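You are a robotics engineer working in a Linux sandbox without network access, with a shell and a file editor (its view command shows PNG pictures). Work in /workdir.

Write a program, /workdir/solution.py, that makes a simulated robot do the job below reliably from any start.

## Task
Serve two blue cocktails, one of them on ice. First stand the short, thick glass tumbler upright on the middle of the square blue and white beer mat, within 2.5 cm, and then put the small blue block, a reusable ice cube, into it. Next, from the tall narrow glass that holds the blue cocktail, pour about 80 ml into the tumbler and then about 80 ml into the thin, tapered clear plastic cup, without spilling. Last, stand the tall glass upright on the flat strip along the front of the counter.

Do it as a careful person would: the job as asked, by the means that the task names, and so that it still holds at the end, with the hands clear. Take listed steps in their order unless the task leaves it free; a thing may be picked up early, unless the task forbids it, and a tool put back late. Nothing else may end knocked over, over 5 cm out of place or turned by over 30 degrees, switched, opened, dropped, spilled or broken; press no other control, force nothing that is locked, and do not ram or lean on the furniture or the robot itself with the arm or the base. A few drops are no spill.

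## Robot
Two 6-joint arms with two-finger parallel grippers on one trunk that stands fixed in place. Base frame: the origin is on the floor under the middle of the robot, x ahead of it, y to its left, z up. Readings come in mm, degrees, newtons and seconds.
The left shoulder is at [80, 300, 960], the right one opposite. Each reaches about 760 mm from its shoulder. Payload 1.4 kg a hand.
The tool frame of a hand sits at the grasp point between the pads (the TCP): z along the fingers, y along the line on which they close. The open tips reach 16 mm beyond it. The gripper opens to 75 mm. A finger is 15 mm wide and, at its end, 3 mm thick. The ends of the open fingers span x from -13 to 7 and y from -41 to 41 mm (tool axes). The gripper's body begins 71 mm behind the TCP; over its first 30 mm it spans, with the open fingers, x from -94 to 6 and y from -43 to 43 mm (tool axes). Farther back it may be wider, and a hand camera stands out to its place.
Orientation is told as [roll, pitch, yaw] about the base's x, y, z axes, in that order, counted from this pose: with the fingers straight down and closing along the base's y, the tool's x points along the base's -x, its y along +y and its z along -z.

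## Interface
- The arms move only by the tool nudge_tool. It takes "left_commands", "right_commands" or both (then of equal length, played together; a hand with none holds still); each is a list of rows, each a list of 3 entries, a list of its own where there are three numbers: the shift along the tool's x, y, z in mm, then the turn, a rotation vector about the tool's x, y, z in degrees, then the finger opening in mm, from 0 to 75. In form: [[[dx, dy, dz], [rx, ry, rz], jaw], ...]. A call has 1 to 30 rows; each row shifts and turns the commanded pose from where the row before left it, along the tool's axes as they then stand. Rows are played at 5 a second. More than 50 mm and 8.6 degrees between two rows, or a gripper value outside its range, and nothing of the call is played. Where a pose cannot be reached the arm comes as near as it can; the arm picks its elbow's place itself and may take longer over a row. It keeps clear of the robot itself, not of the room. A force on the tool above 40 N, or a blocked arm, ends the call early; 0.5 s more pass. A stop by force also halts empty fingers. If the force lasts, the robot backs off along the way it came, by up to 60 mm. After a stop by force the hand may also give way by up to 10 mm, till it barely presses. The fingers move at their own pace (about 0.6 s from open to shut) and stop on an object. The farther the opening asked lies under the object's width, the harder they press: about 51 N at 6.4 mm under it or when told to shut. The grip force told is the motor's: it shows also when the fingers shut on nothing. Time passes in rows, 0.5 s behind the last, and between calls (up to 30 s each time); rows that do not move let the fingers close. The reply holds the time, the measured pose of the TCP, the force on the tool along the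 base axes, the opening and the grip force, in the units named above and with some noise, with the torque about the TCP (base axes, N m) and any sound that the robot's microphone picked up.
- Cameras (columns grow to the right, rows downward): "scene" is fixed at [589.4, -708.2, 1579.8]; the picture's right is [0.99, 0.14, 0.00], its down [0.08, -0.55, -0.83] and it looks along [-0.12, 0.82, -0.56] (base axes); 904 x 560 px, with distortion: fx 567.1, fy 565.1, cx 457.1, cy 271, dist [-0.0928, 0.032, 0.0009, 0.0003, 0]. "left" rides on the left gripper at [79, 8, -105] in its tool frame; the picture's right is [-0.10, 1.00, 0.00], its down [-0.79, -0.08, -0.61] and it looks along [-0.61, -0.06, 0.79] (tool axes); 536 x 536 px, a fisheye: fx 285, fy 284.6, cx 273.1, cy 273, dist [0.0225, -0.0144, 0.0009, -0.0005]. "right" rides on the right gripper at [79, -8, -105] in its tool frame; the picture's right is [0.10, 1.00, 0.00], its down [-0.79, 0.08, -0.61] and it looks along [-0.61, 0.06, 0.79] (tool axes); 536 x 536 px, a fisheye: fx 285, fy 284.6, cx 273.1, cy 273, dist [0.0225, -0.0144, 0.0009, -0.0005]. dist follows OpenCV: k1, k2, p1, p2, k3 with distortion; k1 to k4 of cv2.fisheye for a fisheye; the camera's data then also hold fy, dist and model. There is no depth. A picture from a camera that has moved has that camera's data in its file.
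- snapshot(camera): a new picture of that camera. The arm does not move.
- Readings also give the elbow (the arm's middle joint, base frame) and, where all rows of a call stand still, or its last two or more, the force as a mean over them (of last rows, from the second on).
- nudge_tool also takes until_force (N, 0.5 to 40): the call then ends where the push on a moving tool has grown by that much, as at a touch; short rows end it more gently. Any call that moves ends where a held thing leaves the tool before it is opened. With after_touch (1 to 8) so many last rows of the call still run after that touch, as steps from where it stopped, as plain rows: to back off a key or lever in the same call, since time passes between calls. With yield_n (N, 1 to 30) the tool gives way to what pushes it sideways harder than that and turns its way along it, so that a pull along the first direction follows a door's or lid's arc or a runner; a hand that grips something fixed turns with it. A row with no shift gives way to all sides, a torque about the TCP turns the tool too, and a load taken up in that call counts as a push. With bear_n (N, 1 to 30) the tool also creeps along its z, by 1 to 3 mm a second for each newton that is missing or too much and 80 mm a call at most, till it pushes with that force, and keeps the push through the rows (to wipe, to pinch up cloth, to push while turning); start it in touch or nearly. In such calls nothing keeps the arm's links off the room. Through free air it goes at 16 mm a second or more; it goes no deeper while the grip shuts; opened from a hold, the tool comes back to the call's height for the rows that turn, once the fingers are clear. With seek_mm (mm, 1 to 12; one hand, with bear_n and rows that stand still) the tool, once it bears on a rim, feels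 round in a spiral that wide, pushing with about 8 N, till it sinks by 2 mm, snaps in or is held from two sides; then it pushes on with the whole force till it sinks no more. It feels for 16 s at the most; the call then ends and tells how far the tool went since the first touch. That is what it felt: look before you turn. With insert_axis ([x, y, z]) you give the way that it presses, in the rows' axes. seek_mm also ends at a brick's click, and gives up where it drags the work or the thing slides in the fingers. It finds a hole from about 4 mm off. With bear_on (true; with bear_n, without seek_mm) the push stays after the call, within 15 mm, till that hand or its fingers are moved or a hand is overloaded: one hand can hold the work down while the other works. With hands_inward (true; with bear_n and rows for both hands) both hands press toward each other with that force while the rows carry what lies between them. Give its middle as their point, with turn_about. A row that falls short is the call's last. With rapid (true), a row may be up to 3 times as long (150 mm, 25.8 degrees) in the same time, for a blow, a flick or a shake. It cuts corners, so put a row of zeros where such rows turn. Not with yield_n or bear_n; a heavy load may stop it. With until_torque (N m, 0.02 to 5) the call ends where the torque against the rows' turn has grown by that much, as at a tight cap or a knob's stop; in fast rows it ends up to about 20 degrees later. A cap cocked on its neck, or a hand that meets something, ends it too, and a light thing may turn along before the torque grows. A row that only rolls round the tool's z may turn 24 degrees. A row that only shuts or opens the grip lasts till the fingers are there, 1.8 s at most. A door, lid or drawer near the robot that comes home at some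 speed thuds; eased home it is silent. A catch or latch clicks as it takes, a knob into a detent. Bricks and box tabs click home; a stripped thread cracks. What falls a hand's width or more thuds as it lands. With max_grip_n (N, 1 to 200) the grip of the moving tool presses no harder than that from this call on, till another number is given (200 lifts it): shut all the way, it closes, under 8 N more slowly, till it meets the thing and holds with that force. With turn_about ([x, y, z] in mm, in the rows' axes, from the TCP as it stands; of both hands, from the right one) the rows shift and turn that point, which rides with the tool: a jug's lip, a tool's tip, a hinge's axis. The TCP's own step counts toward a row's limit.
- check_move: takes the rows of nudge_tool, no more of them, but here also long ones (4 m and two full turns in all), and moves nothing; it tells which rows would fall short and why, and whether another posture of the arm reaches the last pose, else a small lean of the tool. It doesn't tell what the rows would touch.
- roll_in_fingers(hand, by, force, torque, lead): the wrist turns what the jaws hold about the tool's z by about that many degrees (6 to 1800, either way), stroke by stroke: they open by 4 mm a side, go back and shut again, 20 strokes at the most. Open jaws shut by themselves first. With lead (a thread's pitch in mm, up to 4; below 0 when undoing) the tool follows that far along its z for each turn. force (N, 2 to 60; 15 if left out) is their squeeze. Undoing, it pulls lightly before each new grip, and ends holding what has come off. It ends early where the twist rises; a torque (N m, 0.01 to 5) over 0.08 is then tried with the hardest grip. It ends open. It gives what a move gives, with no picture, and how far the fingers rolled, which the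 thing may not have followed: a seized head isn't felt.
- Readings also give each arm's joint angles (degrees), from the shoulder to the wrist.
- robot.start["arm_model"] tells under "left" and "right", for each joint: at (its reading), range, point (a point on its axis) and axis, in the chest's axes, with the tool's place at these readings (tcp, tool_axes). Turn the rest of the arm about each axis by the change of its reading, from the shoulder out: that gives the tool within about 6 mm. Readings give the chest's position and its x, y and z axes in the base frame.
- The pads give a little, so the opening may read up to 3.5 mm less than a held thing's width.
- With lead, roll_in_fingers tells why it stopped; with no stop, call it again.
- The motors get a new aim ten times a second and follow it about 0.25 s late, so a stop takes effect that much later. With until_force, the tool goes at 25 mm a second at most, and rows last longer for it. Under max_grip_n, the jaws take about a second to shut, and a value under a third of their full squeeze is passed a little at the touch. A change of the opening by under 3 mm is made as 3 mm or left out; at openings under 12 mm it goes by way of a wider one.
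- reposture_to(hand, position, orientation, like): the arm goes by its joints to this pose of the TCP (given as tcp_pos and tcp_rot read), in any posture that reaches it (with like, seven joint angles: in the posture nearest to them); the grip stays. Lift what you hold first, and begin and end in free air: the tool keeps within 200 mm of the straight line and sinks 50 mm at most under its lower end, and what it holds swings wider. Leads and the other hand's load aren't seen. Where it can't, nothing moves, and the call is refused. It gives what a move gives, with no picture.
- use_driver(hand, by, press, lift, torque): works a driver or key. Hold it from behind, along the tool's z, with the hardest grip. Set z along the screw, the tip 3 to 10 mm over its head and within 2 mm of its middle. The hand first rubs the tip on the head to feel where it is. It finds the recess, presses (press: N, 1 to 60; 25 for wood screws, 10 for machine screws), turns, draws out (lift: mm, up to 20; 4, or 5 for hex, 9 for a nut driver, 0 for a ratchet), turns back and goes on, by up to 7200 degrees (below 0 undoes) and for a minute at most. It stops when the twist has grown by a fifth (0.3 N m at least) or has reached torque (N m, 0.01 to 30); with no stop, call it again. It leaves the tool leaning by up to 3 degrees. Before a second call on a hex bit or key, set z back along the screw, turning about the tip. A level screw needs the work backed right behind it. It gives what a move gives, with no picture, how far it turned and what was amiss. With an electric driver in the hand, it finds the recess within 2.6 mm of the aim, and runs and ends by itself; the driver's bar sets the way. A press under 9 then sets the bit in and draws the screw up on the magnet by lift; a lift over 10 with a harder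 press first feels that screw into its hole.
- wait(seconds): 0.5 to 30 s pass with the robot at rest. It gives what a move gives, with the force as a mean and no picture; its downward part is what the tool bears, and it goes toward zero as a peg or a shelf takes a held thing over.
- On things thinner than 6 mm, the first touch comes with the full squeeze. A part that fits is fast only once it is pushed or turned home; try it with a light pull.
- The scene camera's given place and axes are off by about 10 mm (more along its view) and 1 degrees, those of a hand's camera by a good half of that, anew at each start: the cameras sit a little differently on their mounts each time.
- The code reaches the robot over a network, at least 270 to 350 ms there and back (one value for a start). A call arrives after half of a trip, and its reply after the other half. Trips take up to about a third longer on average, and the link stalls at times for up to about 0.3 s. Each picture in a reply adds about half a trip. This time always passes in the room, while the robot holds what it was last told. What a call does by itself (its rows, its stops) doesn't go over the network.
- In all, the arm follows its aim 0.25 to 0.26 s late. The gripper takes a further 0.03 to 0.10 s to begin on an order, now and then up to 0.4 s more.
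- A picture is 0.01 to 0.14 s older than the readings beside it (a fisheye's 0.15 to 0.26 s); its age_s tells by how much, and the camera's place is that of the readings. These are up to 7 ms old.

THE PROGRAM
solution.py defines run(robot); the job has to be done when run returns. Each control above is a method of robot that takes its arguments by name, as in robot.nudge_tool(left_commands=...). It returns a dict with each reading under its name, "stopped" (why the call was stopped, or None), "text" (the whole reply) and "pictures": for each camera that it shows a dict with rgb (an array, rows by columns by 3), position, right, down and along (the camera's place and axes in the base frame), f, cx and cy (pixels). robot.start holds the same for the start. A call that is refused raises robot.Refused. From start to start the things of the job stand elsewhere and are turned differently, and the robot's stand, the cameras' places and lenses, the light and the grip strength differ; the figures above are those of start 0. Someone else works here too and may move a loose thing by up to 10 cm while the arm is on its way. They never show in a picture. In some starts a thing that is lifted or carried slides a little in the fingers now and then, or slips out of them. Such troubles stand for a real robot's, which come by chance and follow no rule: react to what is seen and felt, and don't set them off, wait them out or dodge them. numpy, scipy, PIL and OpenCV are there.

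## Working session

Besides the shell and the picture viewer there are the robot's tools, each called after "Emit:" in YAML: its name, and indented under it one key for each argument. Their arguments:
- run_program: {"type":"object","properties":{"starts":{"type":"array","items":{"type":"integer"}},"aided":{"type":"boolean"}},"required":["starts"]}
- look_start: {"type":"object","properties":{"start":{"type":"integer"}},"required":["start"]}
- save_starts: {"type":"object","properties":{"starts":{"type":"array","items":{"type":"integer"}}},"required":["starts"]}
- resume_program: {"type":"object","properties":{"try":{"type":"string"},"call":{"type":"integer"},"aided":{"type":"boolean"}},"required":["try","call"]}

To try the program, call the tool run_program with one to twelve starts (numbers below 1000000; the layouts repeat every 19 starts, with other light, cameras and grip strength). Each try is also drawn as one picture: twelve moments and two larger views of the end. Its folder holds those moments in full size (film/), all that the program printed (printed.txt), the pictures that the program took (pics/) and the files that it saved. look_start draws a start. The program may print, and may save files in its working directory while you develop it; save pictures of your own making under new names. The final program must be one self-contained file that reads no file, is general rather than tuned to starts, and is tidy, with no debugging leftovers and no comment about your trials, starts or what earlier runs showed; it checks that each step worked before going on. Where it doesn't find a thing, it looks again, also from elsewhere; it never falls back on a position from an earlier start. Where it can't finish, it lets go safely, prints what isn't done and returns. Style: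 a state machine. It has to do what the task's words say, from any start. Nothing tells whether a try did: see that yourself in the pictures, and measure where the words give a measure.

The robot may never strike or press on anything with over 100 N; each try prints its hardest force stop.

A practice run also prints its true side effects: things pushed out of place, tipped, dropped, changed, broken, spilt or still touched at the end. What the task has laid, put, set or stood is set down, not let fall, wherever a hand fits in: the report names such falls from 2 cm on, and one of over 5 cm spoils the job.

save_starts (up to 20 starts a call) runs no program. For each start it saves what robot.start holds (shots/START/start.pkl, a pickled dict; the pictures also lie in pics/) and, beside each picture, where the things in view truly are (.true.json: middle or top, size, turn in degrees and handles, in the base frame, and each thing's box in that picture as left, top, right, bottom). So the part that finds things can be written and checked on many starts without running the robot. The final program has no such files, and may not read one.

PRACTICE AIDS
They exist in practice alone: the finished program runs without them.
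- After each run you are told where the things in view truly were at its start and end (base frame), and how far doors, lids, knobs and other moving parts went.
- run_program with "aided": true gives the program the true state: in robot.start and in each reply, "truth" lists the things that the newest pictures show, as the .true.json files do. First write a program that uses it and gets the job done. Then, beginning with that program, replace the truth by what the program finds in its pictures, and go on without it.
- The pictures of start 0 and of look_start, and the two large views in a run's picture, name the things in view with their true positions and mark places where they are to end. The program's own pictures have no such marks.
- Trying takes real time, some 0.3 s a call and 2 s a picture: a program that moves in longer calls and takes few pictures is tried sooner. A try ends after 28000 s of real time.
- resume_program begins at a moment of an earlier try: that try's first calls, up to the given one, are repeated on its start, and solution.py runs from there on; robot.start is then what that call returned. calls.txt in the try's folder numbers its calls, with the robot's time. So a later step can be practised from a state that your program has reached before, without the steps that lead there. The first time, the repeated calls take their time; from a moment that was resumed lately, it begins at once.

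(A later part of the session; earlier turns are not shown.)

```bash
cd /workdir/dev && cat > carry.py <<'EOF'
"""how high and how near the edge loads are carried in dry runs"""
import fake,sys,io,contextlib,numpy as np
from fake import *
mod0=fake.module; ROWS=[]; LEGS=[]
def module2():
    m=mod0(); play=m.Hand.play; route=m.Planner.route
    def play2(h,positions,axes):
        if h.load:
            for p,A in zip(positions,axes):
                if True: p,A=h.arm.pose(h.arm.posture(p,A)[0]+h.arm.give(p,A,h.weight,h.centre))
                f=p+A@h.load.foot; ROWS.append((h.load.name,*f,h.load.tilt(A),TAG[0]))
        return play(h,positions,axes)
    m.Hand.play=play2
    for n in 'take_tumbler place_tumbler take_cube lower_cube take_glass aim_pour gauge_glass tip_glass stand_glass'.split():
        setattr(m.Job,n,(lambda f,n:lambda j:(TAG.__setitem__(0,n),f(j))[1])(getattr(m.Job,n),n))
    return m
TAG=['']; fake.module=module2
seed=int(sys.argv[1]); tot={}
for s in range(19):
    ROWS.clear(); out=io.StringIO()
    with contextlib.redirect_stdout(out): dry(s,np.random.default_rng(seed*100+s) if seed else None)
    last=out.getvalue().splitlines()[-1]; edge=tplace(shot(s)[1]['plastic cup'])[0]-310
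    line='%2d'%s
    for n in ('tumbler','cube','glass'):
        R=np.array([r[1:5] for r in ROWS if r[0]==n and r[5]!='tip_glass'])
        if not len(R): continue
        z=R[:,2]-900; x=R[:,0]-edge
        line+=' | %s %4.1fs high %4.1fs max %3.0f minx %3.0f'%(n[0],len(R)*.2,(z>48).sum()*.2,z.max(),x.min())
        t=tot.setdefault(n,np.zeros(3)); t+=[len(R)*.2,(z>48).sum()*.2,((x<50)&(z>48)).sum()*.2]
    print(line,last[last.index('t '):last.index('pics')],last[last.index('setbacks'):][:10],flush=True)
print({k:(v/19).round(1) for k,v in tot.items()})
EOF
python3 carry.py 0
```

```text
 0 | t 13.8s high  5.0s max 186 minx  87 | c  9.8s high  7.0s max 159 minx  86 | g 41.0s high 32.4s max 200 minx  24 t 231  setbacks 0
 1 | t 10.6s high  0.6s max  58 minx 148 | c  9.6s high  6.6s max 126 minx  55 | g 42.8s high 33.8s max 200 minx  55 t 226  setbacks 0
 2 | t 14.2s high  7.4s max 122 minx 160 | c  9.8s high  6.4s max 126 minx  24 | g 55.8s high 36.4s max 200 minx  54 t 251  setbacks 0
 3 | t  9.4s high  0.4s max  52 minx 134 | c 10.2s high  7.2s max 153 minx  38 | g 41.6s high 32.4s max 200 minx  86 t 212  setbacks 0
 4 | t 11.6s high  2.4s max  63 minx  -5 | c  9.4s high  6.2s max 136 minx  90 | g 40.4s high 31.6s max 198 minx  -6 t 224  setbacks 0
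 5 | t 12.4s high  3.6s max 111 minx -33 | c 10.8s high  7.6s max 129 minx  58 | g 41.8s high 33.2s max 197 minx -38 t 218  setbacks 0
 6 | t 10.4s high  0.4s max  52 minx 190 | c 11.4s high  8.6s max 176 minx  70 | g 42.4s high 33.8s max 200 minx  56 t 233  setbacks 0
 7 | t 11.6s high  0.0s max  45 minx  88 | c 10.2s high  7.2s max 165 minx  43 | g 43.8s high 35.2s max 200 minx  -5 t 232  setbacks 0
 8 | t 10.0s high  0.0s max  47 minx 117 | c 10.4s high  7.4s max 168 minx  15 | g 45.4s high 36.2s max 201 minx  40 t 231  setbacks 0
 9 | t 12.0s high  4.6s max  95 minx 105 | c 10.6s high  7.8s max 166 minx  64 | g 42.8s high 34.2s max 200 minx  27 t 232  setbacks 0
10 | t 11.8s high  0.4s max  50 minx  72 | c 10.0s high  6.6s max 130 minx  40 | g 41.6s high 32.6s max 200 minx -37 t 229  setbacks 0
11 | t 10.2s high  0.4s max  53 minx  85 | c 10.4s high  7.4s max 155 minx  85 | g 41.6s high 32.8s max 200 minx  93 t 217  setbacks 0
12 | t 11.8s high  1.0s max  64 minx  68 | c  9.6s high  6.4s max 127 minx  52 | g 42.6s high 33.8s max 199 minx  19 t 229  setbacks 0
13 | t 11.2s high  1.0s max  59 minx   2 | c 11.0s high  7.6s max 139 minx -17 | g 43.0s high 34.2s max 199 minx -78 t 225  setbacks 0
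14 | t 10.8s high  2.8s max  74 minx  31 | c 10.0s high  7.0s max 146 minx  31 | g 39.8s high 31.0s max 200 minx   4 t 228  setbacks 0
15 | t 11.6s high  0.4s max  53 minx 180 | c  9.6s high  6.8s max 152 minx  86 | g 54.2s high 34.4s max 200 minx  26 t 259  setbacks 0
16 | t 12.2s high  5.0s max  93 minx  15 | c 10.4s high  7.4s max 145 minx  68 | g 39.4s high 31.0s max 198 minx -72 t 235  setbacks 0
17 | t 11.4s high  2.6s max 100 minx -35 | c 11.8s high  7.8s max 142 minx -49 | g 41.6s high 33.0s max 196 minx -53 t 221  setbacks 0
18 | t  9.6s high  0.4s max  52 minx  95 | c  9.8s high  7.0s max 158 minx  36 | g 41.2s high 32.6s max 200 minx  53 t 211  setbacks 0
{'tumbler': array([11.4,  2. ,  0.4]), 'cube': array([10.3,  7.2,  0.7]), 'glass': array([43.3, 33.4,  8.6])}
```

```bash
cd /workdir && cp -r src /tmp/src_024 && python3 - <<'EOF'
def sub(f,a,b,n=1):
    s=open(f).read(); assert s.count(a)==n,(f,a,s.count(a)); open(f,'w').write(s.replace(a,b))
sub('src/g_map.py','''        self.confirmed = set()   # the things that a hand's camera has seen, also those in a hand
''','''        self.confirmed = set()   # the things that a hand's camera has seen, also those in a hand
        self.strip = None        # an x that lies well on the counter's front strip
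''')
sub('src/k_job.py','''        self.strip = None                           # an x that lies well on the counter's front strip
''','')
sub('src/k_job.py','''        scene = self.crew.glance()
        for name in ("glass", "tumbler", "mat", "cube", "cup"):
            if name not in self.world.confirmed:
                self.crew.search(name, scene)
        if self.strip is None:
            self.strip = np.mean([self.world.places[name][0] for name in ("glass", "tumbler", "mat", "cube")])
        return self.choose()
''','''        world, scene = self.world, self.crew.glance()
        for name in ("glass", "tumbler", "mat", "cube", "cup"):
            if name not in world.confirmed and not self.crew.search(name, scene):
                print(f"The {name} can't be found")
                self.vain_searches += 1
                return self.survey if self.vain_searches < 3 else self.give_up
        if world.strip is None:
            world.strip = np.mean([world.places[name][0] for name in ("glass", "tumbler", "mat", "cube")])
        return self.choose()
''')
sub('src/k_job.py','''        self.iced = self.glass_stood = False
''','''        self.vain_searches = 0
        self.iced = self.glass_stood = False
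''')
sub('src/k_job.py','free_spots(name, [self.strip - 40, self.strip], np','free_spots(name, [-40, 0], np')
sub('src/k_job.py','free_spots(name, [self.strip], np','free_spots(name, [0], np')
sub('src/k_job.py','free_spots("cube", [self.strip - 40, self.strip], np','free_spots("cube", [-40, 0], np')
sub('src/k_job.py','free_spots("glass", [self.strip - 20, self.strip, self.strip + 20], ys)','free_spots("glass", [-20, 0, 20], ys)')
sub('src/h_plan.py','''    def free_spots(self, name, xs, ys):
        """The places of a grid on the counter where a thing would stand well clear of the others and the mat."""
        spots = np.stack(combinations(xs, ys, [COUNTER]), 1)
''','''    def free_spots(self, name, depths, ys):
        """The places of a grid along the strip where a thing would stand well clear of the others and the mat."""
        spots = np.stack(combinations(self.world.strip + np.array(depths), ys, [COUNTER]), 1)
''')
sub('src/j_crew.py','''        """Looks for a thing from above: where the map has it, where the scene camera suggests, then all over."""
''','''        """Looks for a thing where the map has it, where the scene camera suggests, then all over. True if found."""
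''')
sub('src/j_crew.py','''                    world.confirmed.add(name)
                    return
        raise Setback(f"the {name} can't be found")
''','''                    world.confirmed.add(name)
                    return True
        return False
''')
sub('src/h_plan.py','''    def grasp(self, hands, name, onward):
''','''    def hazard(self, load, positions, axes):
        """How far each pose takes a load from where it is carried safely: low and over the strip."""
        if not load:
            return np.zeros(positions.shape[:-1])
        x, _, z = np.moveaxis(positions + axes @ load.foot, -1, 0)
        return np.maximum(z - COUNTER - LIFT, 0) + np.maximum(np.abs(x - self.world.strip) - 60, 0)

    def grasp(self, hands, name, onward):
''')
sub('src/h_plan.py','''                 + 7 * (1 - shares) - (comforts + 3 * (travel == 0)) / 4)
''','''                 + 7 * (1 - shares) - (comforts + 3 * (travel == 0)) / 4 + self.hazard(hand.load, positions, axes) / 50)
''')
sub('src/h_plan.py','''        best = -np.inf, None
        for boldness in (0.0, 0.5, 1.0, 1.0, *[1.5, 1.2] * 8):
''','''        best, way = -np.inf, None
        for attempt, boldness in enumerate((0.0, 0.5, 1.0, 1.0, *[1.5, 1.2] * 8)):
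''')
sub('src/h_plan.py','''            corners[:, 1:3] += boldness * (draw(-10, 170, (n, 2, 1)) * UP + draw(-140, 60, (n, 2, 1)) * outward
                                           + draw(-50, 50, (n, 2, 1)) * np.cross(UP, outward))
''','''            lifts = draw(-10, 170, (n, 2, 1)) * (draw(0, 1, (n, 1, 1)) < 0.6)
            corners[:, 1:3] += boldness * (lifts * UP + draw(-140, 120, (n, 2, 1)) * outward
                                           + draw(-50, 50, (n, 2, 1)) * np.cross(UP, outward))
''')
sub('src/h_plan.py','''            merits = -shortfalls - 0.015 * lengths[reached]
            k = np.argmax(merits)
            if merits[k] > best[0] and shortfalls[k] < 12:
                best = merits[k], [(positions[reached[k], j], axes[reached[k], j]) for j in (10, 20)]
                if shortfalls[k] < 3:
                    break
        if best[1] is None:
            raise Setback(f"the {hand.name} hand has no free way")
        return [*best[1], goal]
''','''            hazards = self.hazard(hand.load, positions[reached], axes[reached])
            hazards = hazards.max(1) - hazards[:, [0, -1]].max(1)
            merits = np.where(shortfalls < 12, -shortfalls - 0.015 * lengths[reached] - 0.12 * hazards, -np.inf)
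            k = np.argmax(merits)
            if merits[k] > best:
                best, shortfall, hazard = merits[k], shortfalls[k], hazards[k]
                way = [(positions[reached[k], j], axes[reached[k], j]) for j in (10, 20)]
            if way and shortfall < 3 and (hazard < 5 or attempt > 6):
                break
        if not way:
            raise Setback(f"the {hand.name} hand has no free way")
        return [*way, goal]
''')
EOF
grep -n "strip" src/k_job.py; cat dev/util.py | head -20; cd dev; python3 carry.py 0
```

```text
52:                + ["standing the tall glass on the strip"] * (not self.glass_stood))
89:        if world.strip is None:
90:            world.strip = np.mean([world.places[name][0] for name in ("glass", "tumbler", "mat", "cube")])
import sys,os,json,glob,pickle,time,types
import numpy as np, cv2
np.set_printoptions(precision=2,suppress=True,linewidth=220)
def build(upto='zz'):
    fs=[f for f in sorted(glob.glob('/workdir/src/*.py')) if os.path.basename(f)<=upto]
    return ''.join(open(f).read() for f in fs)
def module(upto='zz'):
    src=build(upto); open('/tmp/built.py','w').write(src)
    m=types.ModuleType('sol'); exec(compile(src,'/tmp/built.py','exec'),m.__dict__); return m
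from cam import load,runpics,save,curves,circ,seg,rpy2R,R2rpy
def shot(s):
    d=pickle.load(open(f'/workdir/shots/{s}/start.pkl','rb'))
    T={t['name']:t for t in json.load(open(f'/workdir/shots/{s}/pics/000_scene.true.json'))['things']}
    return d,T
def shots(): return sorted(int(os.path.basename(p)) for p in glob.glob('/workdir/shots/*'))
def big(v,S=2): return cv2.resize(np.clip(v.rgb,0,255).astype(np.uint8),None,fx=S,fy=S,interpolation=cv2.INTER_CUBIC)
def dots(im,uv,S=2,col=(255,0,0),r=1):
    for p in np.reshape(uv,(-1,2)):
        if np.all(np.abs(p)<5000): cv2.circle(im,tuple(np.round(((p+.5)*S-.5)*16).astype(int)),int(r*16),col,-1,cv2.LINE_AA,4)
    return im
 0 | t 15.0s high  5.6s max 210 minx  33 | c  9.6s high  6.8s max 137 minx 109 | g 42.8s high 34.2s max 200 minx  44 t 234  setbacks 0
 1 | t 10.6s high  0.6s max  58 minx 148 | c 11.4s high  8.2s max 132 minx  39 | g 42.2s high 33.2s max 200 minx  45 t 227  setbacks 0
 2 | t 13.6s high  6.8s max 128 minx 161 | c 10.6s high  7.2s max 133 minx  24 | g 56.0s high 36.4s max 200 minx  57 t 250  setbacks 0
 3 | t  9.4s high  0.4s max  52 minx 134 | c 10.8s high  7.6s max 125 minx  38 | g 43.2s high 34.0s max 200 minx  93 t 215  setbacks 0
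 4 | t 11.4s high  0.6s max  58 minx  47 | c  9.6s high  6.4s max 152 minx  82 | g 44.8s high 36.2s max 198 minx  29 t 227  setbacks 0
 5 | t 13.4s high  3.8s max 133 minx -16 | c 10.8s high  7.4s max 141 minx  39 | g 46.6s high 38.2s max 197 minx   4 t 226  setbacks 0
 6 | t 10.4s high  0.4s max  52 minx 190 | c 11.4s high  8.6s max 166 minx  70 | g 42.2s high 33.6s max 200 minx  56 t 233  setbacks 0
 7 | t 11.2s high  0.0s max  45 minx  88 | c 10.0s high  7.0s max 156 minx  37 | g 41.6s high 32.8s max 200 minx  16 t 230  setbacks 0
 8 | t 10.0s high  0.0s max  47 minx 117 | c 10.6s high  7.6s max 147 minx  15 | g 45.4s high 36.2s max 201 minx  40 t 231  setbacks 0
 9 | t 12.0s high  4.6s max  94 minx  97 | c 10.2s high  7.4s max 131 minx  96 | g 42.6s high 34.0s max 200 minx  28 t 231  setbacks 0
10 | t 11.8s high  0.4s max  50 minx  72 | c 10.4s high  7.0s max 142 minx  46 | g 45.6s high 36.2s max 200 minx -37 t 234  setbacks 0
11 | t 10.2s high  0.4s max  53 minx  85 | c  9.8s high  6.6s max 142 minx  85 | g 41.6s high 32.4s max 200 minx  93 t 217  setbacks 0
12 | t 12.6s high  0.0s max  42 minx  68 | c  9.6s high  6.2s max 126 minx  55 | g 42.4s high 33.0s max 199 minx -13 t 230  setbacks 0
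13 | t 11.6s high  0.6s max  53 minx   2 | c 10.2s high  6.8s max 149 minx  37 | g 42.4s high 33.8s max 199 minx -41 t 224  setbacks 0
14 | t 11.2s high  0.4s max  51 minx  37 | c 11.6s high  8.6s max 128 minx  31 | g 42.2s high 32.6s max 200 minx   3 t 232  setbacks 0
15 | t 10.4s high  3.0s max  88 minx 167 | c  9.8s high  7.0s max 143 minx  74 | g 54.4s high 34.6s max 200 minx  26 t 258  setbacks 0
16 | t 14.2s high  4.6s max  99 minx -21 | c 10.2s high  6.8s max 127 minx  57 | g 40.2s high 31.8s max 198 minx  -6 t 239  setbacks 0
17 | t 12.0s high  0.4s max  50 minx -48 | c 11.6s high  7.6s max 127 minx  10 | g 43.4s high 34.8s max 196 minx -13 t 225  setbacks 0
18 | t  9.4s high  0.4s max  52 minx  95 | c 10.0s high  7.2s max 132 minx  35 | g 40.4s high 31.4s max 200 minx  53 t 210  setbacks 0
{'tumbler': array([11.6,  1.7,  0.1]), 'cube': array([10.4,  7.3,  0.6]), 'glass': array([44.2, 34.2,  7.9])}
```

```bash
cd /workdir/dev && cat > carry2.py <<'EOF'
import fake,sys,io,contextlib,numpy as np
from fake import *
np.set_printoptions(precision=0,suppress=True,linewidth=220)
mod0=fake.module
def module2():
    m=mod0(); route=m.Planner.route
    def route2(p,h,goal,*a):
        w=route(p,h,goal,*a)
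        if h.load and h.load.name=='tumbler':
            P=[h.aim,*w]; pos,ax=m.blend(P,np.arange(4.),np.linspace(0,3,31))
            print('   ',h.name,'pitch',h.load.pitch,'side',h.load.foot[1].round(),' > '.join(str((a+b@h.load.foot-[0,0,900])) for a,b in P),'ease %.0f'%h.ease(pos,ax,h.load).min(),'clear %.0f'%p.clearance(h,pos,ax,h.opening,h.load).min(),file=sys.stderr)
            if not hasattr(p,'told'): p.told=1; print('    strip %.0f'%p.world.strip,{k:v[:2] for k,v in p.world.places.items()},file=sys.stderr)
        return w
    m.Planner.route=route2
    return m
fake.module=module2
for s in map(int,sys.argv[1:]):
    print(s,file=sys.stderr)
    with contextlib.redirect_stdout(io.StringIO()): dry(s,None)
EOF
python3 carry2.py 0 2 5 9 13 15 16 17
```

```text
0
    left pitch 48.0 side 37.0 [488. 273.  30.] > [422. 257. 212.] > [533. -36.  60.] > [578. -21.  20.] ease 13 clear 20
    strip 532 {'mat': array([515., -81.]), 'cube': array([526.,  64.]), 'glass': array([ 598., -195.]), 'cup': array([ 700., -205.])}
    left pitch 48.0 side 37.0 [578. -21.  20.] > [586. -19.  22.] > [548. -77.  31.] > [515. -81.  32.] ease 11 clear 20
2
    right pitch 51.0 side -37.0 [594. -20.  30.] > [569. -83. 114.] > [ 579. -223.  131.] > [ 596. -253.   58.] ease 23 clear 27
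    strip 509 {'mat': array([ 561., -169.]), 'cube': array([414.,  22.]), 'glass': array([ 466., -213.]), 'cup': array([ 700., -305.])}
    right pitch 51.0 side -37.0 [ 596. -253.   58.] > [ 606. -240.  115.] > [ 586. -203.  121.] > [ 561. -169.   32.] ease 21 clear 27
5
    right pitch 54.0 side 37.0 [589.  22.  30.] > [489. -58. 135.] > [ 412. -242.   54.] > [ 375. -192.   24.] ease 30 clear 24
    strip 528 {'mat': array([ 449., -241.]), 'cube': array([ 454., -112.]), 'glass': array([ 621., -466.]), 'cup': array([ 700., -305.])}
    right pitch 54.0 side 37.0 [ 375. -192.   24.] > [ 410. -215.   39.] > [ 406. -223.   43.] > [ 449. -241.   32.] ease 47 clear 24
9
    left pitch 48.0 side 38.0 [498. 126.  30.] > [487. 123.  69.] > [528.  78.  84.] > [571.  22.  73.] ease 18 clear 28
    strip 532 {'mat': array([528., -72.]), 'cube': array([513.,  22.]), 'glass': array([ 589., -229.]), 'cup': array([ 700., -255.])}
    left pitch 48.0 side 38.0 [571.  22.  73.] > [552.  34.  95.] > [506. -79.  66.] > [528. -72.  32.] ease 18 clear 20
13
    left pitch 48.0 side -38.0 [594.  37.  30.] > [533. -37.  41.] > [457. -87.  42.] > [ 393. -106.   23.] ease 26 clear 23
    strip 521 {'mat': array([457., -24.]), 'cube': array([427., 170.]), 'glass': array([ 606., -268.]), 'cup': array([ 700., -105.])}
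    left pitch 48.0 side -38.0 [ 393. -106.   23.] > [ 432. -103.   43.] > [481. -77.  51.] > [457. -24.  32.] ease 33 clear 23
15
    left pitch 51.0 side -38.0 [602. 187.  30.] > [590. 135.  46.] > [564.  19.  82.] > [558.  -3.  89.] ease 18 clear 23
    strip 534 {'mat': array([597.,  12.]), 'cube': array([476.,  92.]), 'glass': array([459.,  -1.]), 'cup': array([ 700., -305.])}
    left pitch 51.0 side -38.0 [558.  -3.  89.] > [560.  -3.  86.] > [595.  11.  35.] > [597.  12.  32.] ease 18 clear 23
16
    left pitch 48.0 side -38.0 [602. 145.  30.] > [581. 140. 103.] > [470. -77.  65.] > [ 370. -218.   31.] ease 22 clear 30
    strip 540 {'mat': array([ 458., -142.]), 'cube': array([498.,  82.]), 'glass': array([ 600., -247.]), 'cup': array([ 700., -105.])}
    left pitch 48.0 side -38.0 [ 370. -218.   31.] > [ 386. -204.   31.] > [ 450. -149.   32.] > [ 458. -142.   32.] ease 22 clear 31
17
    right pitch 44.0 side 37.0 [484.  73.  30.] > [457.  48.  32.] > [342. -79.  36.] > [ 357. -183.   39.] ease 27 clear 30
    strip 476 {'mat': array([ 435., -233.]), 'cube': array([ 461., -112.]), 'glass': array([ 522., -380.]), 'cup': array([ 700., -355.])}
    right pitch 44.0 side 37.0 [ 357. -183.   39.] > [ 368. -190.   38.] > [ 408. -214.   34.] > [ 435. -233.   32.] ease 44 clear 32
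```

```bash
cd /workdir && python3 - <<'EOF'
def sub(f,a,b,n=1):
    s=open(f).read(); assert s.count(a)==n,(f,a,s.count(a)); open(f,'w').write(s.replace(a,b))
sub('src/g_map.py','''        self.strip = None        # an x that lies well on the counter's front strip
''','''        self.strip = None        # the xs at which things were found on the counter's front strip
''')
sub('src/k_job.py','world.strip = np.mean([world.places','world.strip = np.array([world.places')
sub('src/h_plan.py','self.world.strip + np.array(depths)','self.world.strip.mean() + np.array(depths)')
sub('src/h_plan.py','''        """How far each pose takes a load from where it is carried safely: low and over the strip."""''',
'''        """How far each pose takes a load from where it is carried safely: low, over the strip and off its edge."""''')
sub('src/h_plan.py','''        x, _, z = np.moveaxis(positions + axes @ load.foot, -1, 0)
        return np.maximum(z - COUNTER - LIFT, 0) + np.maximum(np.abs(x - self.world.strip) - 60, 0)
''','''        (x, _, z), strip = np.moveaxis(positions + axes @ load.foot, -1, 0), self.world.strip
        near, far = min(strip.min() + 15, strip.mean() - 50), strip.mean() + 90
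        return np.maximum(z - COUNTER - LIFT, 0) + 4 * np.maximum(near - x, 0) + np.maximum(x - far, 0)
''')
s=open('src/h_plan.py').read(); i=s.index('    def route(')
s=s[:i]+'''    def route(self, hand, goal, count=150):
        """Poses that lead the hand to `goal` within its reach, with room to spare and little hazard to its load."""
        start, draw = hand.aim, RANDOM.uniform
        frames = blend([start, goal], np.array([0.0, 1.0]), np.linspace(0, 1, 101))[1]
        marks = np.linspace(0, 3, 31)
        mixing = np.stack([np.interp(marks, np.arange(4), corner) for corner in np.eye(4)], 1)
        best, way = -np.inf, None
        for attempt, boldness in enumerate((0.0, 0.5, 1.0, 1.0, *[1.5, 1.2] * 8)):
            n = count if boldness else 1
            shares = np.stack([np.zeros(n), draw(0, 0.4, n), draw(0.6, 1, n), np.ones(n)], 1)
            corners = start[0] + shares[..., None] * (goal[0] - start[0])
            outward = unit((corners[:, 1:3] - hand.arm.base) * [1, 1, 0])
            lifts = draw(-10, 170, (n, 2, 1)) * (draw(0, 1, (n, 1, 1)) < 0.6)
            corners[:, 1:3] += boldness * (lifts * UP + draw(-140, 120, (n, 2, 1)) * outward
                                           + draw(-50, 50, (n, 2, 1)) * np.cross(UP, outward))
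            shares[:, 1:3] += boldness * draw(-0.4, 0.4, (n, 2))
            if way:   # half of the tries vary the best way so far
                corners[::2, 1:3] = way[0] + draw(-40, 40, (n // 2, 2, 3)) * draw(0.2, 1, (n // 2, 1, 1))
                shares[::2, 1:3] = way[1] + draw(-0.1, 0.1, (n // 2, 2))
            shares = np.clip(shares, 0, 1)
            positions, axes = mixing @ corners, frames[np.rint(100 * shares @ mixing.T).astype(int)]
            eases = hand.ease(positions, axes, hand.load)
            reached = eases.min(1) > min(1.5, eases[0, 0], max(eases[0, -1], -1)) - 0.5
            if not reached.any():
                continue
            corners, shares, positions, axes = (part[reached] for part in (corners, shares, positions, axes))
            clearances = self.clearance(hand, positions, axes, hand.opening, hand.load)
            ends = [np.minimum(clearances[:, [k]], 30) + 0.25 * np.linalg.norm(positions - pose[0], axis=2)
                    for k, pose in ((0, start), (-1, goal))]
            shortfalls = (np.minimum(np.minimum(*ends), 30) - clearances).max(1)
            lengths = np.linalg.norm(np.diff(corners, axis=1), axis=2).sum(1)
            hazards = self.hazard(hand.load, positions, axes)
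            hazards = hazards.max(1) - hazards[:, [0, -1]].max(1)
            merits = np.where(shortfalls < 12, -shortfalls - 0.015 * lengths - 0.2 * hazards, -np.inf)
            k = np.argmax(merits)
            if merits[k] > best:
                best, way, shortfall, hazard = merits[k], (corners[k, 1:3], shares[k, 1:3]), shortfalls[k], hazards[k]
            if way and shortfall < 3 and (hazard < 5 or attempt > 9):
                break
        if not way:
            raise Setback(f"the {hand.name} hand has no free way")
        return [*zip(way[0], frames[np.rint(100 * way[1]).astype(int)]), goal]
'''
open('src/h_plan.py','w').write(s)
EOF
cd dev; sed -i 's/%p.world.strip,/%p.world.strip.mean(),/' carry2.py; python3 carry.py 0 > /tmp/c0.txt & python3 carry2.py 0 2 5 9 13 15 16 17 2>&1 | grep -v strip; wait; cat /tmp/c0.txt
```

```text
0
    left pitch 48.0 side 37.0 [488. 273.  30.] > [532. 228.  77.] > [572. 104.  76.] > [574.  34.  78.] ease 17 clear 30
    left pitch 48.0 side 37.0 [574.  34.  78.] > [550.  27.  78.] > [510. -42.  78.] > [515. -81.  32.] ease 17 clear 32
2
    right pitch 51.0 side -37.0 [594. -20.  30.] > [ 570. -123.  105.] > [ 576. -256.  107.] > [ 587. -295.   62.] ease 28 clear 28
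    right pitch 51.0 side -37.0 [ 587. -295.   62.] > [ 580. -275.  108.] > [ 579. -189.  106.] > [ 561. -169.   32.] ease 13 clear 28
5
    right pitch 54.0 side 37.0 [589.  22.  30.] > [561. -12.  73.] > [496. -83.  76.] > [466. -89.  66.] ease 30 clear 21
    right pitch 54.0 side 37.0 [466. -89.  66.] > [505. -89.  83.] > [ 463. -233.   74.] > [ 449. -241.   32.] ease 38 clear 21
9
    left pitch 48.0 side 38.0 [498. 126.  30.] > [487. 135.  66.] > [529.  85.  78.] > [571.  22.  73.] ease 18 clear 28
    left pitch 48.0 side 38.0 [571.  22.  73.] > [508.  -6.  76.] > [499. -97.  73.] > [528. -72.  32.] ease 10 clear 20
13
    left pitch 48.0 side -38.0 [594.  37.  30.] > [569.  14.  31.] > [473. -72.  34.] > [ 443. -100.   36.] ease 26 clear 30
    left pitch 48.0 side -38.0 [ 443. -100.   36.] > [443. -98.  35.] > [453. -43.  33.] > [457. -24.  32.] ease 37 clear 32
15
    left pitch 51.0 side -38.0 [602. 187.  30.] > [602. 166.  37.] > [603. 108.  56.] > [604.  64.  72.] ease 18 clear 30
    left pitch 51.0 side -38.0 [604.  64.  72.] > [603.  59.  68.] > [598.  19.  37.] > [597.  12.  32.] ease 18 clear 32
16
    left pitch 48.0 side -38.0 [602. 145.  30.] > [597. 129.  94.] > [486. -54.  95.] > [480. -52.  98.] ease 15 clear 30
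    left pitch 48.0 side -38.0 [480. -52.  98.] > [477. -65.  88.] > [ 459. -137.   35.] > [ 458. -142.   32.] ease 25 clear 32
17
    right pitch 44.0 side 37.0 [484.  73.  30.] > [458. -20.  75.] > [ 459. -214.   76.] > [ 433. -291.   38.] ease 27 clear 30
    right pitch 44.0 side 37.0 [ 433. -291.   38.] > [ 433. -279.   37.] > [ 435. -238.   33.] > [ 435. -233.   32.] ease 56 clear 32
 0 | t 12.2s high  4.8s max  77 minx  98 | c  9.8s high  7.0s max 142 minx 117 | g 44.2s high 35.8s max 200 minx  45 t 232  setbacks 0
 1 | t 10.2s high  0.6s max  58 minx 130 | c 10.4s high  7.4s max 122 minx  62 | g 42.6s high 33.6s max 200 minx  57 t 226  setbacks 0
 2 | t 13.6s high  6.6s max 107 minx 161 | c  9.8s high  6.4s max 124 minx  24 | g 56.0s high 35.8s max 200 minx  51 t 251  setbacks 0
 3 | t  9.2s high  0.4s max  52 minx 144 | c 10.2s high  7.0s max 124 minx  38 | g 41.0s high 31.8s max 200 minx  96 t 214  setbacks 0
 4 | t 11.2s high  0.6s max  58 minx  53 | c 12.0s high  8.8s max 137 minx  34 | g 42.4s high 33.6s max 198 minx  29 t 229  setbacks 0
 5 | t 12.4s high  5.6s max  82 minx  42 | c 13.8s high  8.6s max 135 minx -42 | g 45.6s high 36.8s max 197 minx   4 t 226  setbacks 0
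 6 | t 10.4s high  0.4s max  52 minx 190 | c 11.0s high  8.2s max 157 minx  70 | g 42.2s high 33.4s max 200 minx  56 t 232  setbacks 0
 7 | t 11.4s high  0.0s max  45 minx  88 | c 10.4s high  7.4s max 127 minx  43 | g 43.4s high 34.2s max 200 minx  16 t 232  setbacks 0
 8 | t 10.0s high  0.0s max  47 minx 117 | c 10.6s high  7.6s max 147 minx  15 | g 45.4s high 36.2s max 201 minx  40 t 231  setbacks 0
 9 | t 12.6s high  5.2s max  77 minx  98 | c  9.8s high  6.8s max 136 minx  88 | g 44.2s high 35.4s max 200 minx  49 t 233  setbacks 0
10 | t 10.6s high  0.4s max  50 minx 105 | c 10.6s high  7.0s max 122 minx  44 | g 42.6s high 33.4s max 200 minx -37 t 228  setbacks 0
11 | t 10.0s high  0.4s max  53 minx  85 | c 10.0s high  7.0s max 142 minx  85 | g 41.2s high 31.6s max 200 minx  93 t 218  setbacks 0
12 | t 11.8s high  0.0s max  42 minx  68 | c  9.6s high  6.4s max 124 minx  53 | g 41.6s high 33.0s max 199 minx  19 t 228  setbacks 0
13 | t 10.4s high  0.4s max  53 minx  52 | c  9.8s high  6.6s max 123 minx  37 | g 45.8s high 37.0s max 199 minx -22 t 226  setbacks 0
14 | t 12.0s high  0.4s max  51 minx  44 | c 10.2s high  7.2s max 132 minx  31 | g 43.2s high 34.4s max 200 minx  32 t 233  setbacks 0
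15 | t  9.6s high  2.2s max  71 minx 192 | c  9.4s high  6.6s max 144 minx  86 | g 58.4s high 39.0s max 200 minx  26 t 259  setbacks 0
16 | t 11.4s high  4.2s max  97 minx  57 | c 10.0s high  7.0s max 127 minx  68 | g 41.6s high 33.0s max 198 minx  -6 t 234  setbacks 0
17 | t 11.8s high  3.4s max  75 minx  30 | c 14.8s high  6.6s max 124 minx -58 | g 46.0s high 37.4s max 196 minx -13 t 230  setbacks 0
18 | t  9.4s high  0.4s max  52 minx  95 | c 10.4s high  7.6s max 134 minx  35 | g 40.0s high 31.2s max 200 minx  53 t 209  setbacks 0
{'tumbler': array([11.1,  1.9,  0. ]), 'cube': array([10.7,  7.2,  0.6]), 'glass': array([44.6, 34.6,  6.7])}
```

```bash
cd /workdir/dev && sed -i "s/h.load.name=='tumbler'/h.load.name==os.environ.get('L','tumbler')/" carry2.py && L=cube python3 carry2.py 5 17 8 2>&1; L=glass python3 carry2.py 10 13 17 2>&1; sed -n 60,295p ../src/c_shapes.py | grep -nE "^class|lowest_view|farthest_view|^[A-Z_]+ ="
```

```text
5
    right pitch 24.0 side 0.0 [ 454. -112.   30.] > [ 348. -203.   26.] > [ 357. -374.   61.] > [ 493. -324.   81.] ease 14 clear 22
    strip 528 {'mat': array([ 449., -241.]), 'glass': array([ 621., -466.]), 'cup': array([ 700., -305.]), 'tumbler': array([ 449., -241.])}
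    right pitch 24.0 side 0.0 [ 493. -324.   81.] > [ 494. -362.  106.] > [ 474. -238.  138.] > [ 449. -241.  110.] ease 2 clear 18
17
    right pitch 17.0 side -0.0 [ 461. -112.   30.] > [ 332. -101.   28.] > [ 333. -346.   28.] > [ 428. -329.   60.] ease 16 clear 25
    strip 476 {'mat': array([ 435., -233.]), 'glass': array([ 522., -380.]), 'cup': array([ 700., -355.]), 'tumbler': array([ 435., -233.])}
    right pitch 17.0 side -0.0 [ 428. -329.   60.] > [ 426. -348.  124.] > [ 428. -237.  123.] > [ 435. -233.  110.] ease 3 clear 18
8
    left pitch 52.0 side -0.0 [405. 222.  30.] > [409. 218.  32.] > [517. 100. 107.] > [576.  37. 148.] ease 11 clear 30
    strip 514 {'mat': array([625.,  74.]), 'glass': array([ 517., -165.]), 'cup': array([ 700., -305.]), 'tumbler': array([625.,  74.])}
    left pitch 52.0 side -0.0 [576.  37. 148.] > [588.  46. 138.] > [623.  72. 112.] > [625.  74. 110.] ease 8 clear 18
10
    right pitch 75.0 side 0.0 [420. -33.  30.] > [421.   4.  58.] > [429.  65. 108.] > [433.  85. 126.] ease 14 clear 30
    strip 500 {'mat': array([543., 113.]), 'cup': array([ 700., -305.]), 'tumbler': array([543., 113.])}
    right pitch 75.0 side 0.0 [433.  85. 126.] > [431.  85. 126.] > [360.  81. 136.] > [354.  80. 137.] ease 14 clear 46
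    right pitch 75.0 side 0.0 [354.  80. 137.] > [354.  80. 148.] > [354.  80. 161.] > [354.  80. 172.] ease 68 clear 124
    right pitch 75.0 side 0.0 [354.  80. 172.] > [354.  80. 165.] > [354.  80. 149.] > [354.  80. 137.] ease 68 clear 124
    right pitch 75.0 side 0.0 [354.  80. 137.] > [355.  80. 137.] > [418.  77. 110.] > [440.  76. 103.] ease 17 clear 33
    right pitch 75.0 side 0.0 [440.  76. 103.] > [409.  78. 113.] > [384.  79. 123.] > [354.  80. 137.] ease 17 clear 33
    right pitch 75.0 side 0.0 [354.  80. 137.] > [443. -47. 128.] > [ 495. -121.  124.] > [ 587. -250.  118.] ease 21 clear 63
    right pitch 75.0 side 0.0 [ 587. -250.  118.] > [ 585. -249.  117.] > [ 544. -215.  115.] > [ 531. -205.  115.] ease 21 clear 63
    right pitch 75.0 side 0.0 [ 531. -205.  115.] > [ 539. -207.  112.] > [ 589. -216.   98.] > [ 602. -219.   95.] ease 27 clear 56
    right pitch 75.0 side 0.0 [ 602. -219.   95.] > [ 580. -215.  100.] > [ 554. -209.  107.] > [ 531. -205.  115.] ease 27 clear 56
    right pitch 75.0 side 0.0 [ 531. -205.  115.] > [ 530. -209.  107.] > [ 521. -237.   38.] > [ 520. -240.   30.] ease 47 clear 30
13
    right pitch 75.0 side 0.0 [ 606. -268.   30.] > [ 564. -235.   48.] > [ 454. -149.  101.] > [ 437. -136.  110.] ease 61 clear 30
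    strip 521 {'mat': array([457., -24.]), 'cup': array([ 700., -105.]), 'tumbler': array([457., -24.])}
    right pitch 75.0 side 0.0 [ 437. -136.  110.] > [ 423. -150.  127.] > [400. -11. 168.] > [368.  34. 137.] ease 61 clear 41
    right pitch 75.0 side 0.0 [368.  34. 137.] > [368.  34. 149.] > [368.  34. 161.] > [368.  34. 172.] ease 68 clear 54
    right pitch 75.0 side 0.0 [368.  34. 172.] > [368.  34. 168.] > [368.  34. 145.] > [368.  34. 137.] ease 68 clear 54
    right pitch 75.0 side 0.0 [368.  34. 137.] > [384.  16. 152.] > [ 409. -152.  160.] > [ 456. -153.  115.] ease 50 clear 54
    right pitch 75.0 side 0.0 [ 456. -153.  115.] > [ 418. -151.  148.] > [419.  -7. 173.] > [368.  34. 137.] ease 60 clear 54
    right pitch 75.0 side 0.0 [368.  34. 137.] > [441. -27. 193.] > [ 604. -180.  120.] > [ 620. -206.   92.] ease 13 clear 54
    right pitch 75.0 side 0.0 [ 620. -206.   92.] > [ 609. -215.   96.] > [ 583. -236.  107.] > [ 566. -248.  115.] ease 13 clear 54
    right pitch 75.0 side 0.0 [ 566. -248.  115.] > [ 559. -240.  123.] > [ 547. -218.  143.] > [ 544. -212.  148.] ease 17 clear 115
    right pitch 75.0 side 0.0 [ 544. -212.  148.] > [ 551. -228.  134.] > [ 561. -243.  121.] > [ 566. -248.  115.] ease 17 clear 115
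    right pitch 75.0 side 0.0 [ 566. -248.  115.] > [ 558. -235.   86.] > [ 548. -220.   52.] > [ 541. -210.   30.] ease 53 clear 30
17
    right pitch 75.0 side 0.0 [ 522. -380.   30.] > [ 523. -374.  118.] > [ 511. -171.  122.] > [ 440. -117.  118.] ease 26 clear 30
    strip 476 {'mat': array([ 435., -233.]), 'cup': array([ 700., -355.]), 'tumbler': array([ 435., -233.])}
    right pitch 75.0 side 0.0 [ 440. -117.  118.] > [ 425. -124.  121.] > [ 399. -136.  129.] > [ 379. -143.  137.] ease 26 clear 40
    right pitch 75.0 side 0.0 [ 379. -143.  137.] > [ 379. -143.  144.] > [ 379. -143.  159.] > [ 379. -143.  172.] ease 54 clear 54
    right pitch 75.0 side 0.0 [ 379. -143.  172.] > [ 379. -143.  165.] > [ 379. -143.  148.] > [ 379. -143.  137.] ease 54 clear 54
    right pitch 75.0 side 0.0 [ 379. -143.  137.] > [ 389. -142.  134.] > [ 422. -133.  129.] > [ 428. -130.  129.] ease 28 clear 40
    right pitch 75.0 side 0.0 [ 428. -130.  129.] > [ 407. -137.  131.] > [ 385. -142.  135.] > [ 379. -143.  137.] ease 28 clear 40
    right pitch 75.0 side 0.0 [ 379. -143.  137.] > [ 398. -158.  136.] > [ 559. -280.  131.] > [ 569. -288.  131.] ease 24 clear 39
    right pitch 75.0 side 0.0 [ 569. -288.  131.] > [ 567. -277.  128.] > [ 563. -236.  119.] > [ 561. -216.  115.] ease 24 clear 44
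    right pitch 75.0 side 0.0 [ 561. -216.  115.] > [ 562. -217.  115.] > [ 581. -284.  110.] > [ 588. -305.  110.] ease 23 clear 44
    right pitch 75.0 side 0.0 [ 588. -305.  110.] > [ 579. -278.  110.] > [ 566. -235.  113.] > [ 561. -216.  115.] ease 23 clear 44
    right pitch 75.0 side 0.0 [ 561. -216.  115.] > [ 546. -257.  109.] > [ 493. -397.   97.] > [ 496. -390.   30.] ease 43 clear 30
10:class Vessel(Shape):
23:class Cup(Vessel):
26:    slack, lowest_view, farthest_view, lifts = 0.8, 22.0, 380.0, (-18, -9, 0, 9, 18)
52:class Mat(Shape):
65:class Cube(Shape):
70:    yaw_play, weight, lowest_view = 30.0, 0.8, 10.0
108:TUMBLER = Vessel(radius=40.0, height=92.0, ring=38.8, line_width=2.8, contrast=0.15, weight=2.6)
109:TUMBLER_FLOOR = Vessel(radius=33.0, height=9.0, ring=32.3, line_width=2.0, contrast=0.15, lowest_view=5.0)
110:GLASS = Vessel(radius=32.0, height=150.0, ring=31.0, line_width=2.0, contrast=0.15, weight=5.2)
112:SHAPES = {"mat": MAT, "cube": CUBE, "glass": GLASS, "tumbler": TUMBLER, "cup": CUP}
147:class Sighting(NamedTuple):
```

```bash
cd /workdir && python3 - <<'EOF'
def sub(f,a,b,n=1):
    s=open(f).read(); assert s.count(a)==n,(f,a,s.count(a)); open(f,'w').write(s.replace(a,b))
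sub('src/h_plan.py',''' / 4 + self.hazard(hand.load, positions, axes) / 50)
''',''' / 4)
        if hand.load:
            way = np.linalg.norm(positions - hand.aim[0], axis=1) + np.linalg.norm(positions - near[0], axis=1)
            hazards = np.maximum(self.hazard(hand.load, positions, axes), self.hazard(hand.load, *near))
            costs += way / 100 + hazards / 40
''')
EOF
grep -n "vantage(" src/*.py; cd dev; python3 carry.py 0 > /tmp/c0.txt & python3 carry.py 1 > /tmp/c1.txt; wait; cat /tmp/c0.txt /tmp/c1.txt
```

```text
src/h_plan.py:173:    def vantage(self, hand, name, place, near, count=1200):
src/j_crew.py:105:            pose, cost = self.planner.vantage(self.hand, name, self.world.places[name], raised(near, higher))
src/j_crew.py:142:            options = [(*self.planner.vantage(hand, name, guess, raised(hand.aim, higher)), hand)
 0 | t 11.6s high  4.0s max  75 minx  92 | c  9.6s high  6.8s max 129 minx  94 | g 42.0s high 33.6s max 200 minx  42 t 230  setbacks 0
 1 | t 10.2s high  0.6s max  58 minx 130 | c  9.4s high  6.4s max 129 minx  64 | g 41.4s high 32.6s max 200 minx  59 t 224  setbacks 0
 2 | t 14.6s high  7.2s max 108 minx 161 | c  9.8s high  6.4s max 124 minx  24 | g 56.0s high 35.8s max 200 minx  51 t 252  setbacks 0
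 3 | t  9.2s high  0.4s max  52 minx 144 | c 10.2s high  7.0s max 124 minx  38 | g 35.8s high 26.6s max 200 minx  96 t 207  setbacks 0
 4 | t 11.2s high  0.6s max  58 minx  53 | c 10.0s high  6.8s max 137 minx  90 | g 43.2s high 34.4s max 198 minx  24 t 226  setbacks 0
 5 | t 12.4s high  5.6s max  82 minx  42 | c 10.8s high  7.4s max 144 minx  59 | g 41.8s high 33.2s max 197 minx  -5 t 220  setbacks 0
 6 | t 10.4s high  0.4s max  52 minx 190 | c 10.0s high  7.2s max 130 minx  70 | g 41.2s high 32.2s max 200 minx  56 t 231  setbacks 0
 7 | t 11.4s high  0.0s max  45 minx  88 | c 10.0s high  7.0s max 130 minx  43 | g 41.4s high 32.4s max 200 minx  14 t 230  setbacks 0
 8 | t 10.0s high  0.0s max  47 minx 117 | c 10.4s high  7.4s max 149 minx  15 | g 42.8s high 33.6s max 201 minx  40 t 228  setbacks 0
 9 | t 12.6s high  5.2s max  77 minx  98 | c  9.8s high  6.8s max 136 minx  88 | g 41.6s high 33.0s max 200 minx  29 t 230  setbacks 0
10 | t 10.6s high  0.4s max  50 minx 105 | c 10.2s high  6.8s max 122 minx  46 | g 41.8s high 32.8s max 200 minx -37 t 227  setbacks 0
11 | t 10.0s high  0.4s max  53 minx  85 | c 10.0s high  7.0s max 142 minx  85 | g 43.0s high 33.4s max 200 minx  91 t 220  setbacks 0
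12 | t 11.8s high  0.0s max  42 minx  68 | c  9.6s high  6.4s max 124 minx  53 | g 42.6s high 34.0s max 199 minx  19 t 229  setbacks 0
13 | t 10.4s high  0.4s max  53 minx  52 | c  9.8s high  6.6s max 123 minx  37 | g 42.4s high 33.8s max 199 minx -34 t 223  setbacks 0
14 | t 12.0s high  0.4s max  51 minx  44 | c 10.2s high  7.2s max 132 minx  31 | g 42.6s high 33.8s max 200 minx  22 t 232  setbacks 0
15 | t  9.6s high  2.2s max  71 minx 192 | c  9.4s high  6.6s max 141 minx  86 | g 59.2s high 39.8s max 200 minx  26 t 260  setbacks 0
16 | t 11.4s high  4.2s max  97 minx  57 | c 10.0s high  7.0s max 127 minx  68 | g 41.2s high 32.8s max 198 minx  -6 t 233  setbacks 0
17 | t 11.2s high  4.0s max  76 minx  29 | c  9.4s high  6.2s max 124 minx  44 | g 42.4s high 34.0s max 196 minx -13 t 218  setbacks 0
18 | t  9.4s high  0.4s max  52 minx  95 | c 10.4s high  7.6s max 134 minx  35 | g 39.4s high 30.6s max 200 minx  52 t 209  setbacks 0
{'tumbler': array([11.1,  1.9,  0.1]), 'cube': array([9.9, 6.9, 0.2]), 'glass': array([43.3, 33.3,  8.2])}
 0 | t 12.8s high  5.2s max  75 minx  81 | c  9.6s high  6.8s max 129 minx  94 | g 40.6s high 32.0s max 200 minx  45 t 229  setbacks 0
 1 | t  9.8s high  0.6s max  58 minx 130 | c  9.4s high  6.4s max 126 minx  86 | g 42.6s high 33.6s max 200 minx  61 t 224  setbacks 0
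 2 | t 14.6s high  7.2s max 108 minx 161 | c 10.4s high  7.0s max 123 minx  56 | g 55.8s high 35.6s max 200 minx  54 t 252  setbacks 0
 3 | t  9.2s high  0.4s max  52 minx 176 | c 10.6s high  7.0s max 123 minx  38 | g 33.2s high 24.2s max 200 minx  92 t 204  setbacks 0
 4 | t 12.0s high  4.6s max  88 minx  72 | c  9.4s high  6.2s max 124 minx  90 | g 42.4s high 33.8s max 198 minx  29 t 218  setbacks 0
 5 | t 11.4s high  3.2s max  89 minx  41 | c  9.6s high  6.4s max 137 minx  59 | g 41.8s high 33.2s max 197 minx  -0 t 216  setbacks 0
 6 | t 10.4s high  0.4s max  52 minx 190 | c 10.4s high  7.6s max 130 minx  70 | g 40.8s high 32.0s max 200 minx  56 t 231  setbacks 0
 7 | t 11.6s high  0.0s max  42 minx  27 | c  9.8s high  6.4s max 123 minx  37 | g 42.6s high 33.8s max 198 minx -66 t 229  setbacks 0
 8 | t 10.2s high  0.2s max  48 minx 159 | c 10.8s high  7.8s max 123 minx  15 | g 45.2s high 36.2s max 201 minx  40 t 235  setbacks 0
 9 | t 12.2s high  4.8s max  75 minx 108 | c 10.4s high  7.6s max 140 minx 103 | g 42.2s high 33.4s max 200 minx  40 t 233  setbacks 0
10 | t 10.4s high  0.4s max  50 minx 141 | c 10.2s high  6.8s max 122 minx  46 | g 41.8s high 32.8s max 200 minx -37 t 228  setbacks 0
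11 | t 10.2s high  0.4s max  53 minx  85 | c  9.8s high  6.8s max 129 minx  43 | g 44.0s high 34.8s max 200 minx  92 t 219  setbacks 0
12 | t 11.2s high  3.8s max  75 minx  39 | c  9.8s high  6.4s max 124 minx  32 | g 40.4s high 31.8s max 198 minx -19 t 226  setbacks 0
13 | t  9.6s high  2.0s max  67 minx  55 | c 10.0s high  6.6s max 134 minx  62 | g 42.2s high 33.6s max 199 minx -26 t 223  setbacks 0
14 | t  9.4s high  1.2s max  51 minx  71 | c  9.8s high  6.8s max 125 minx  31 | g 42.4s high 33.6s max 200 minx -10 t 226  setbacks 0
15 | t 10.2s high  2.4s max  71 minx 171 | c  9.4s high  6.6s max 141 minx  86 | g 59.2s high 39.8s max 200 minx  26 t 260  setbacks 0
16 | t 11.0s high  3.2s max  97 minx 106 | c  9.8s high  6.6s max 126 minx 108 | g 41.4s high 33.0s max 200 minx  40 t 232  setbacks 0
17 | t 12.2s high  4.0s max  75 minx  30 | c 11.6s high  6.8s max 116 minx  31 | g 43.2s high 34.6s max 196 minx -25 t 226  setbacks 0
18 | t 10.2s high  0.6s max  57 minx 161 | c  9.8s high  7.0s max 131 minx  36 | g 40.4s high 31.6s max 200 minx  49 t 215  setbacks 0
{'tumbler': array([11. ,  2.3,  0.1]), 'cube': array([10. ,  6.8,  0.7]), 'glass': array([43.3, 33.3,  8. ])}
```

```bash
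cd /workdir && python3 dev/ends.py runs/024_* && cd dev && (timeout 560 python3 fuzz.py 0 45 2>&1 | tail -20) & (cd /workdir/dev; sleep 3; timeout 560 python3 fuzz.py 45 90 2>&1 | tail -20); wait; echo done
```

```text
6 82 FAIL 33 False None 0 {'tumbler': 0, 'cup': 0} events 1 setbacks 10 ['no room can be made for the cube', 'no room can be made for the cube']
5 24 FAIL 33 True None 0 {'tumbler': 77, 'cup': 98} events 1 setbacks 1 ['the glass slipped out']
8 27 FAIL 48 True None 0 {'tumbler': 0, 'cup': 0} events 2 setbacks 10 ['there is no place for the glass', 'there is no place for the glass']
done
```

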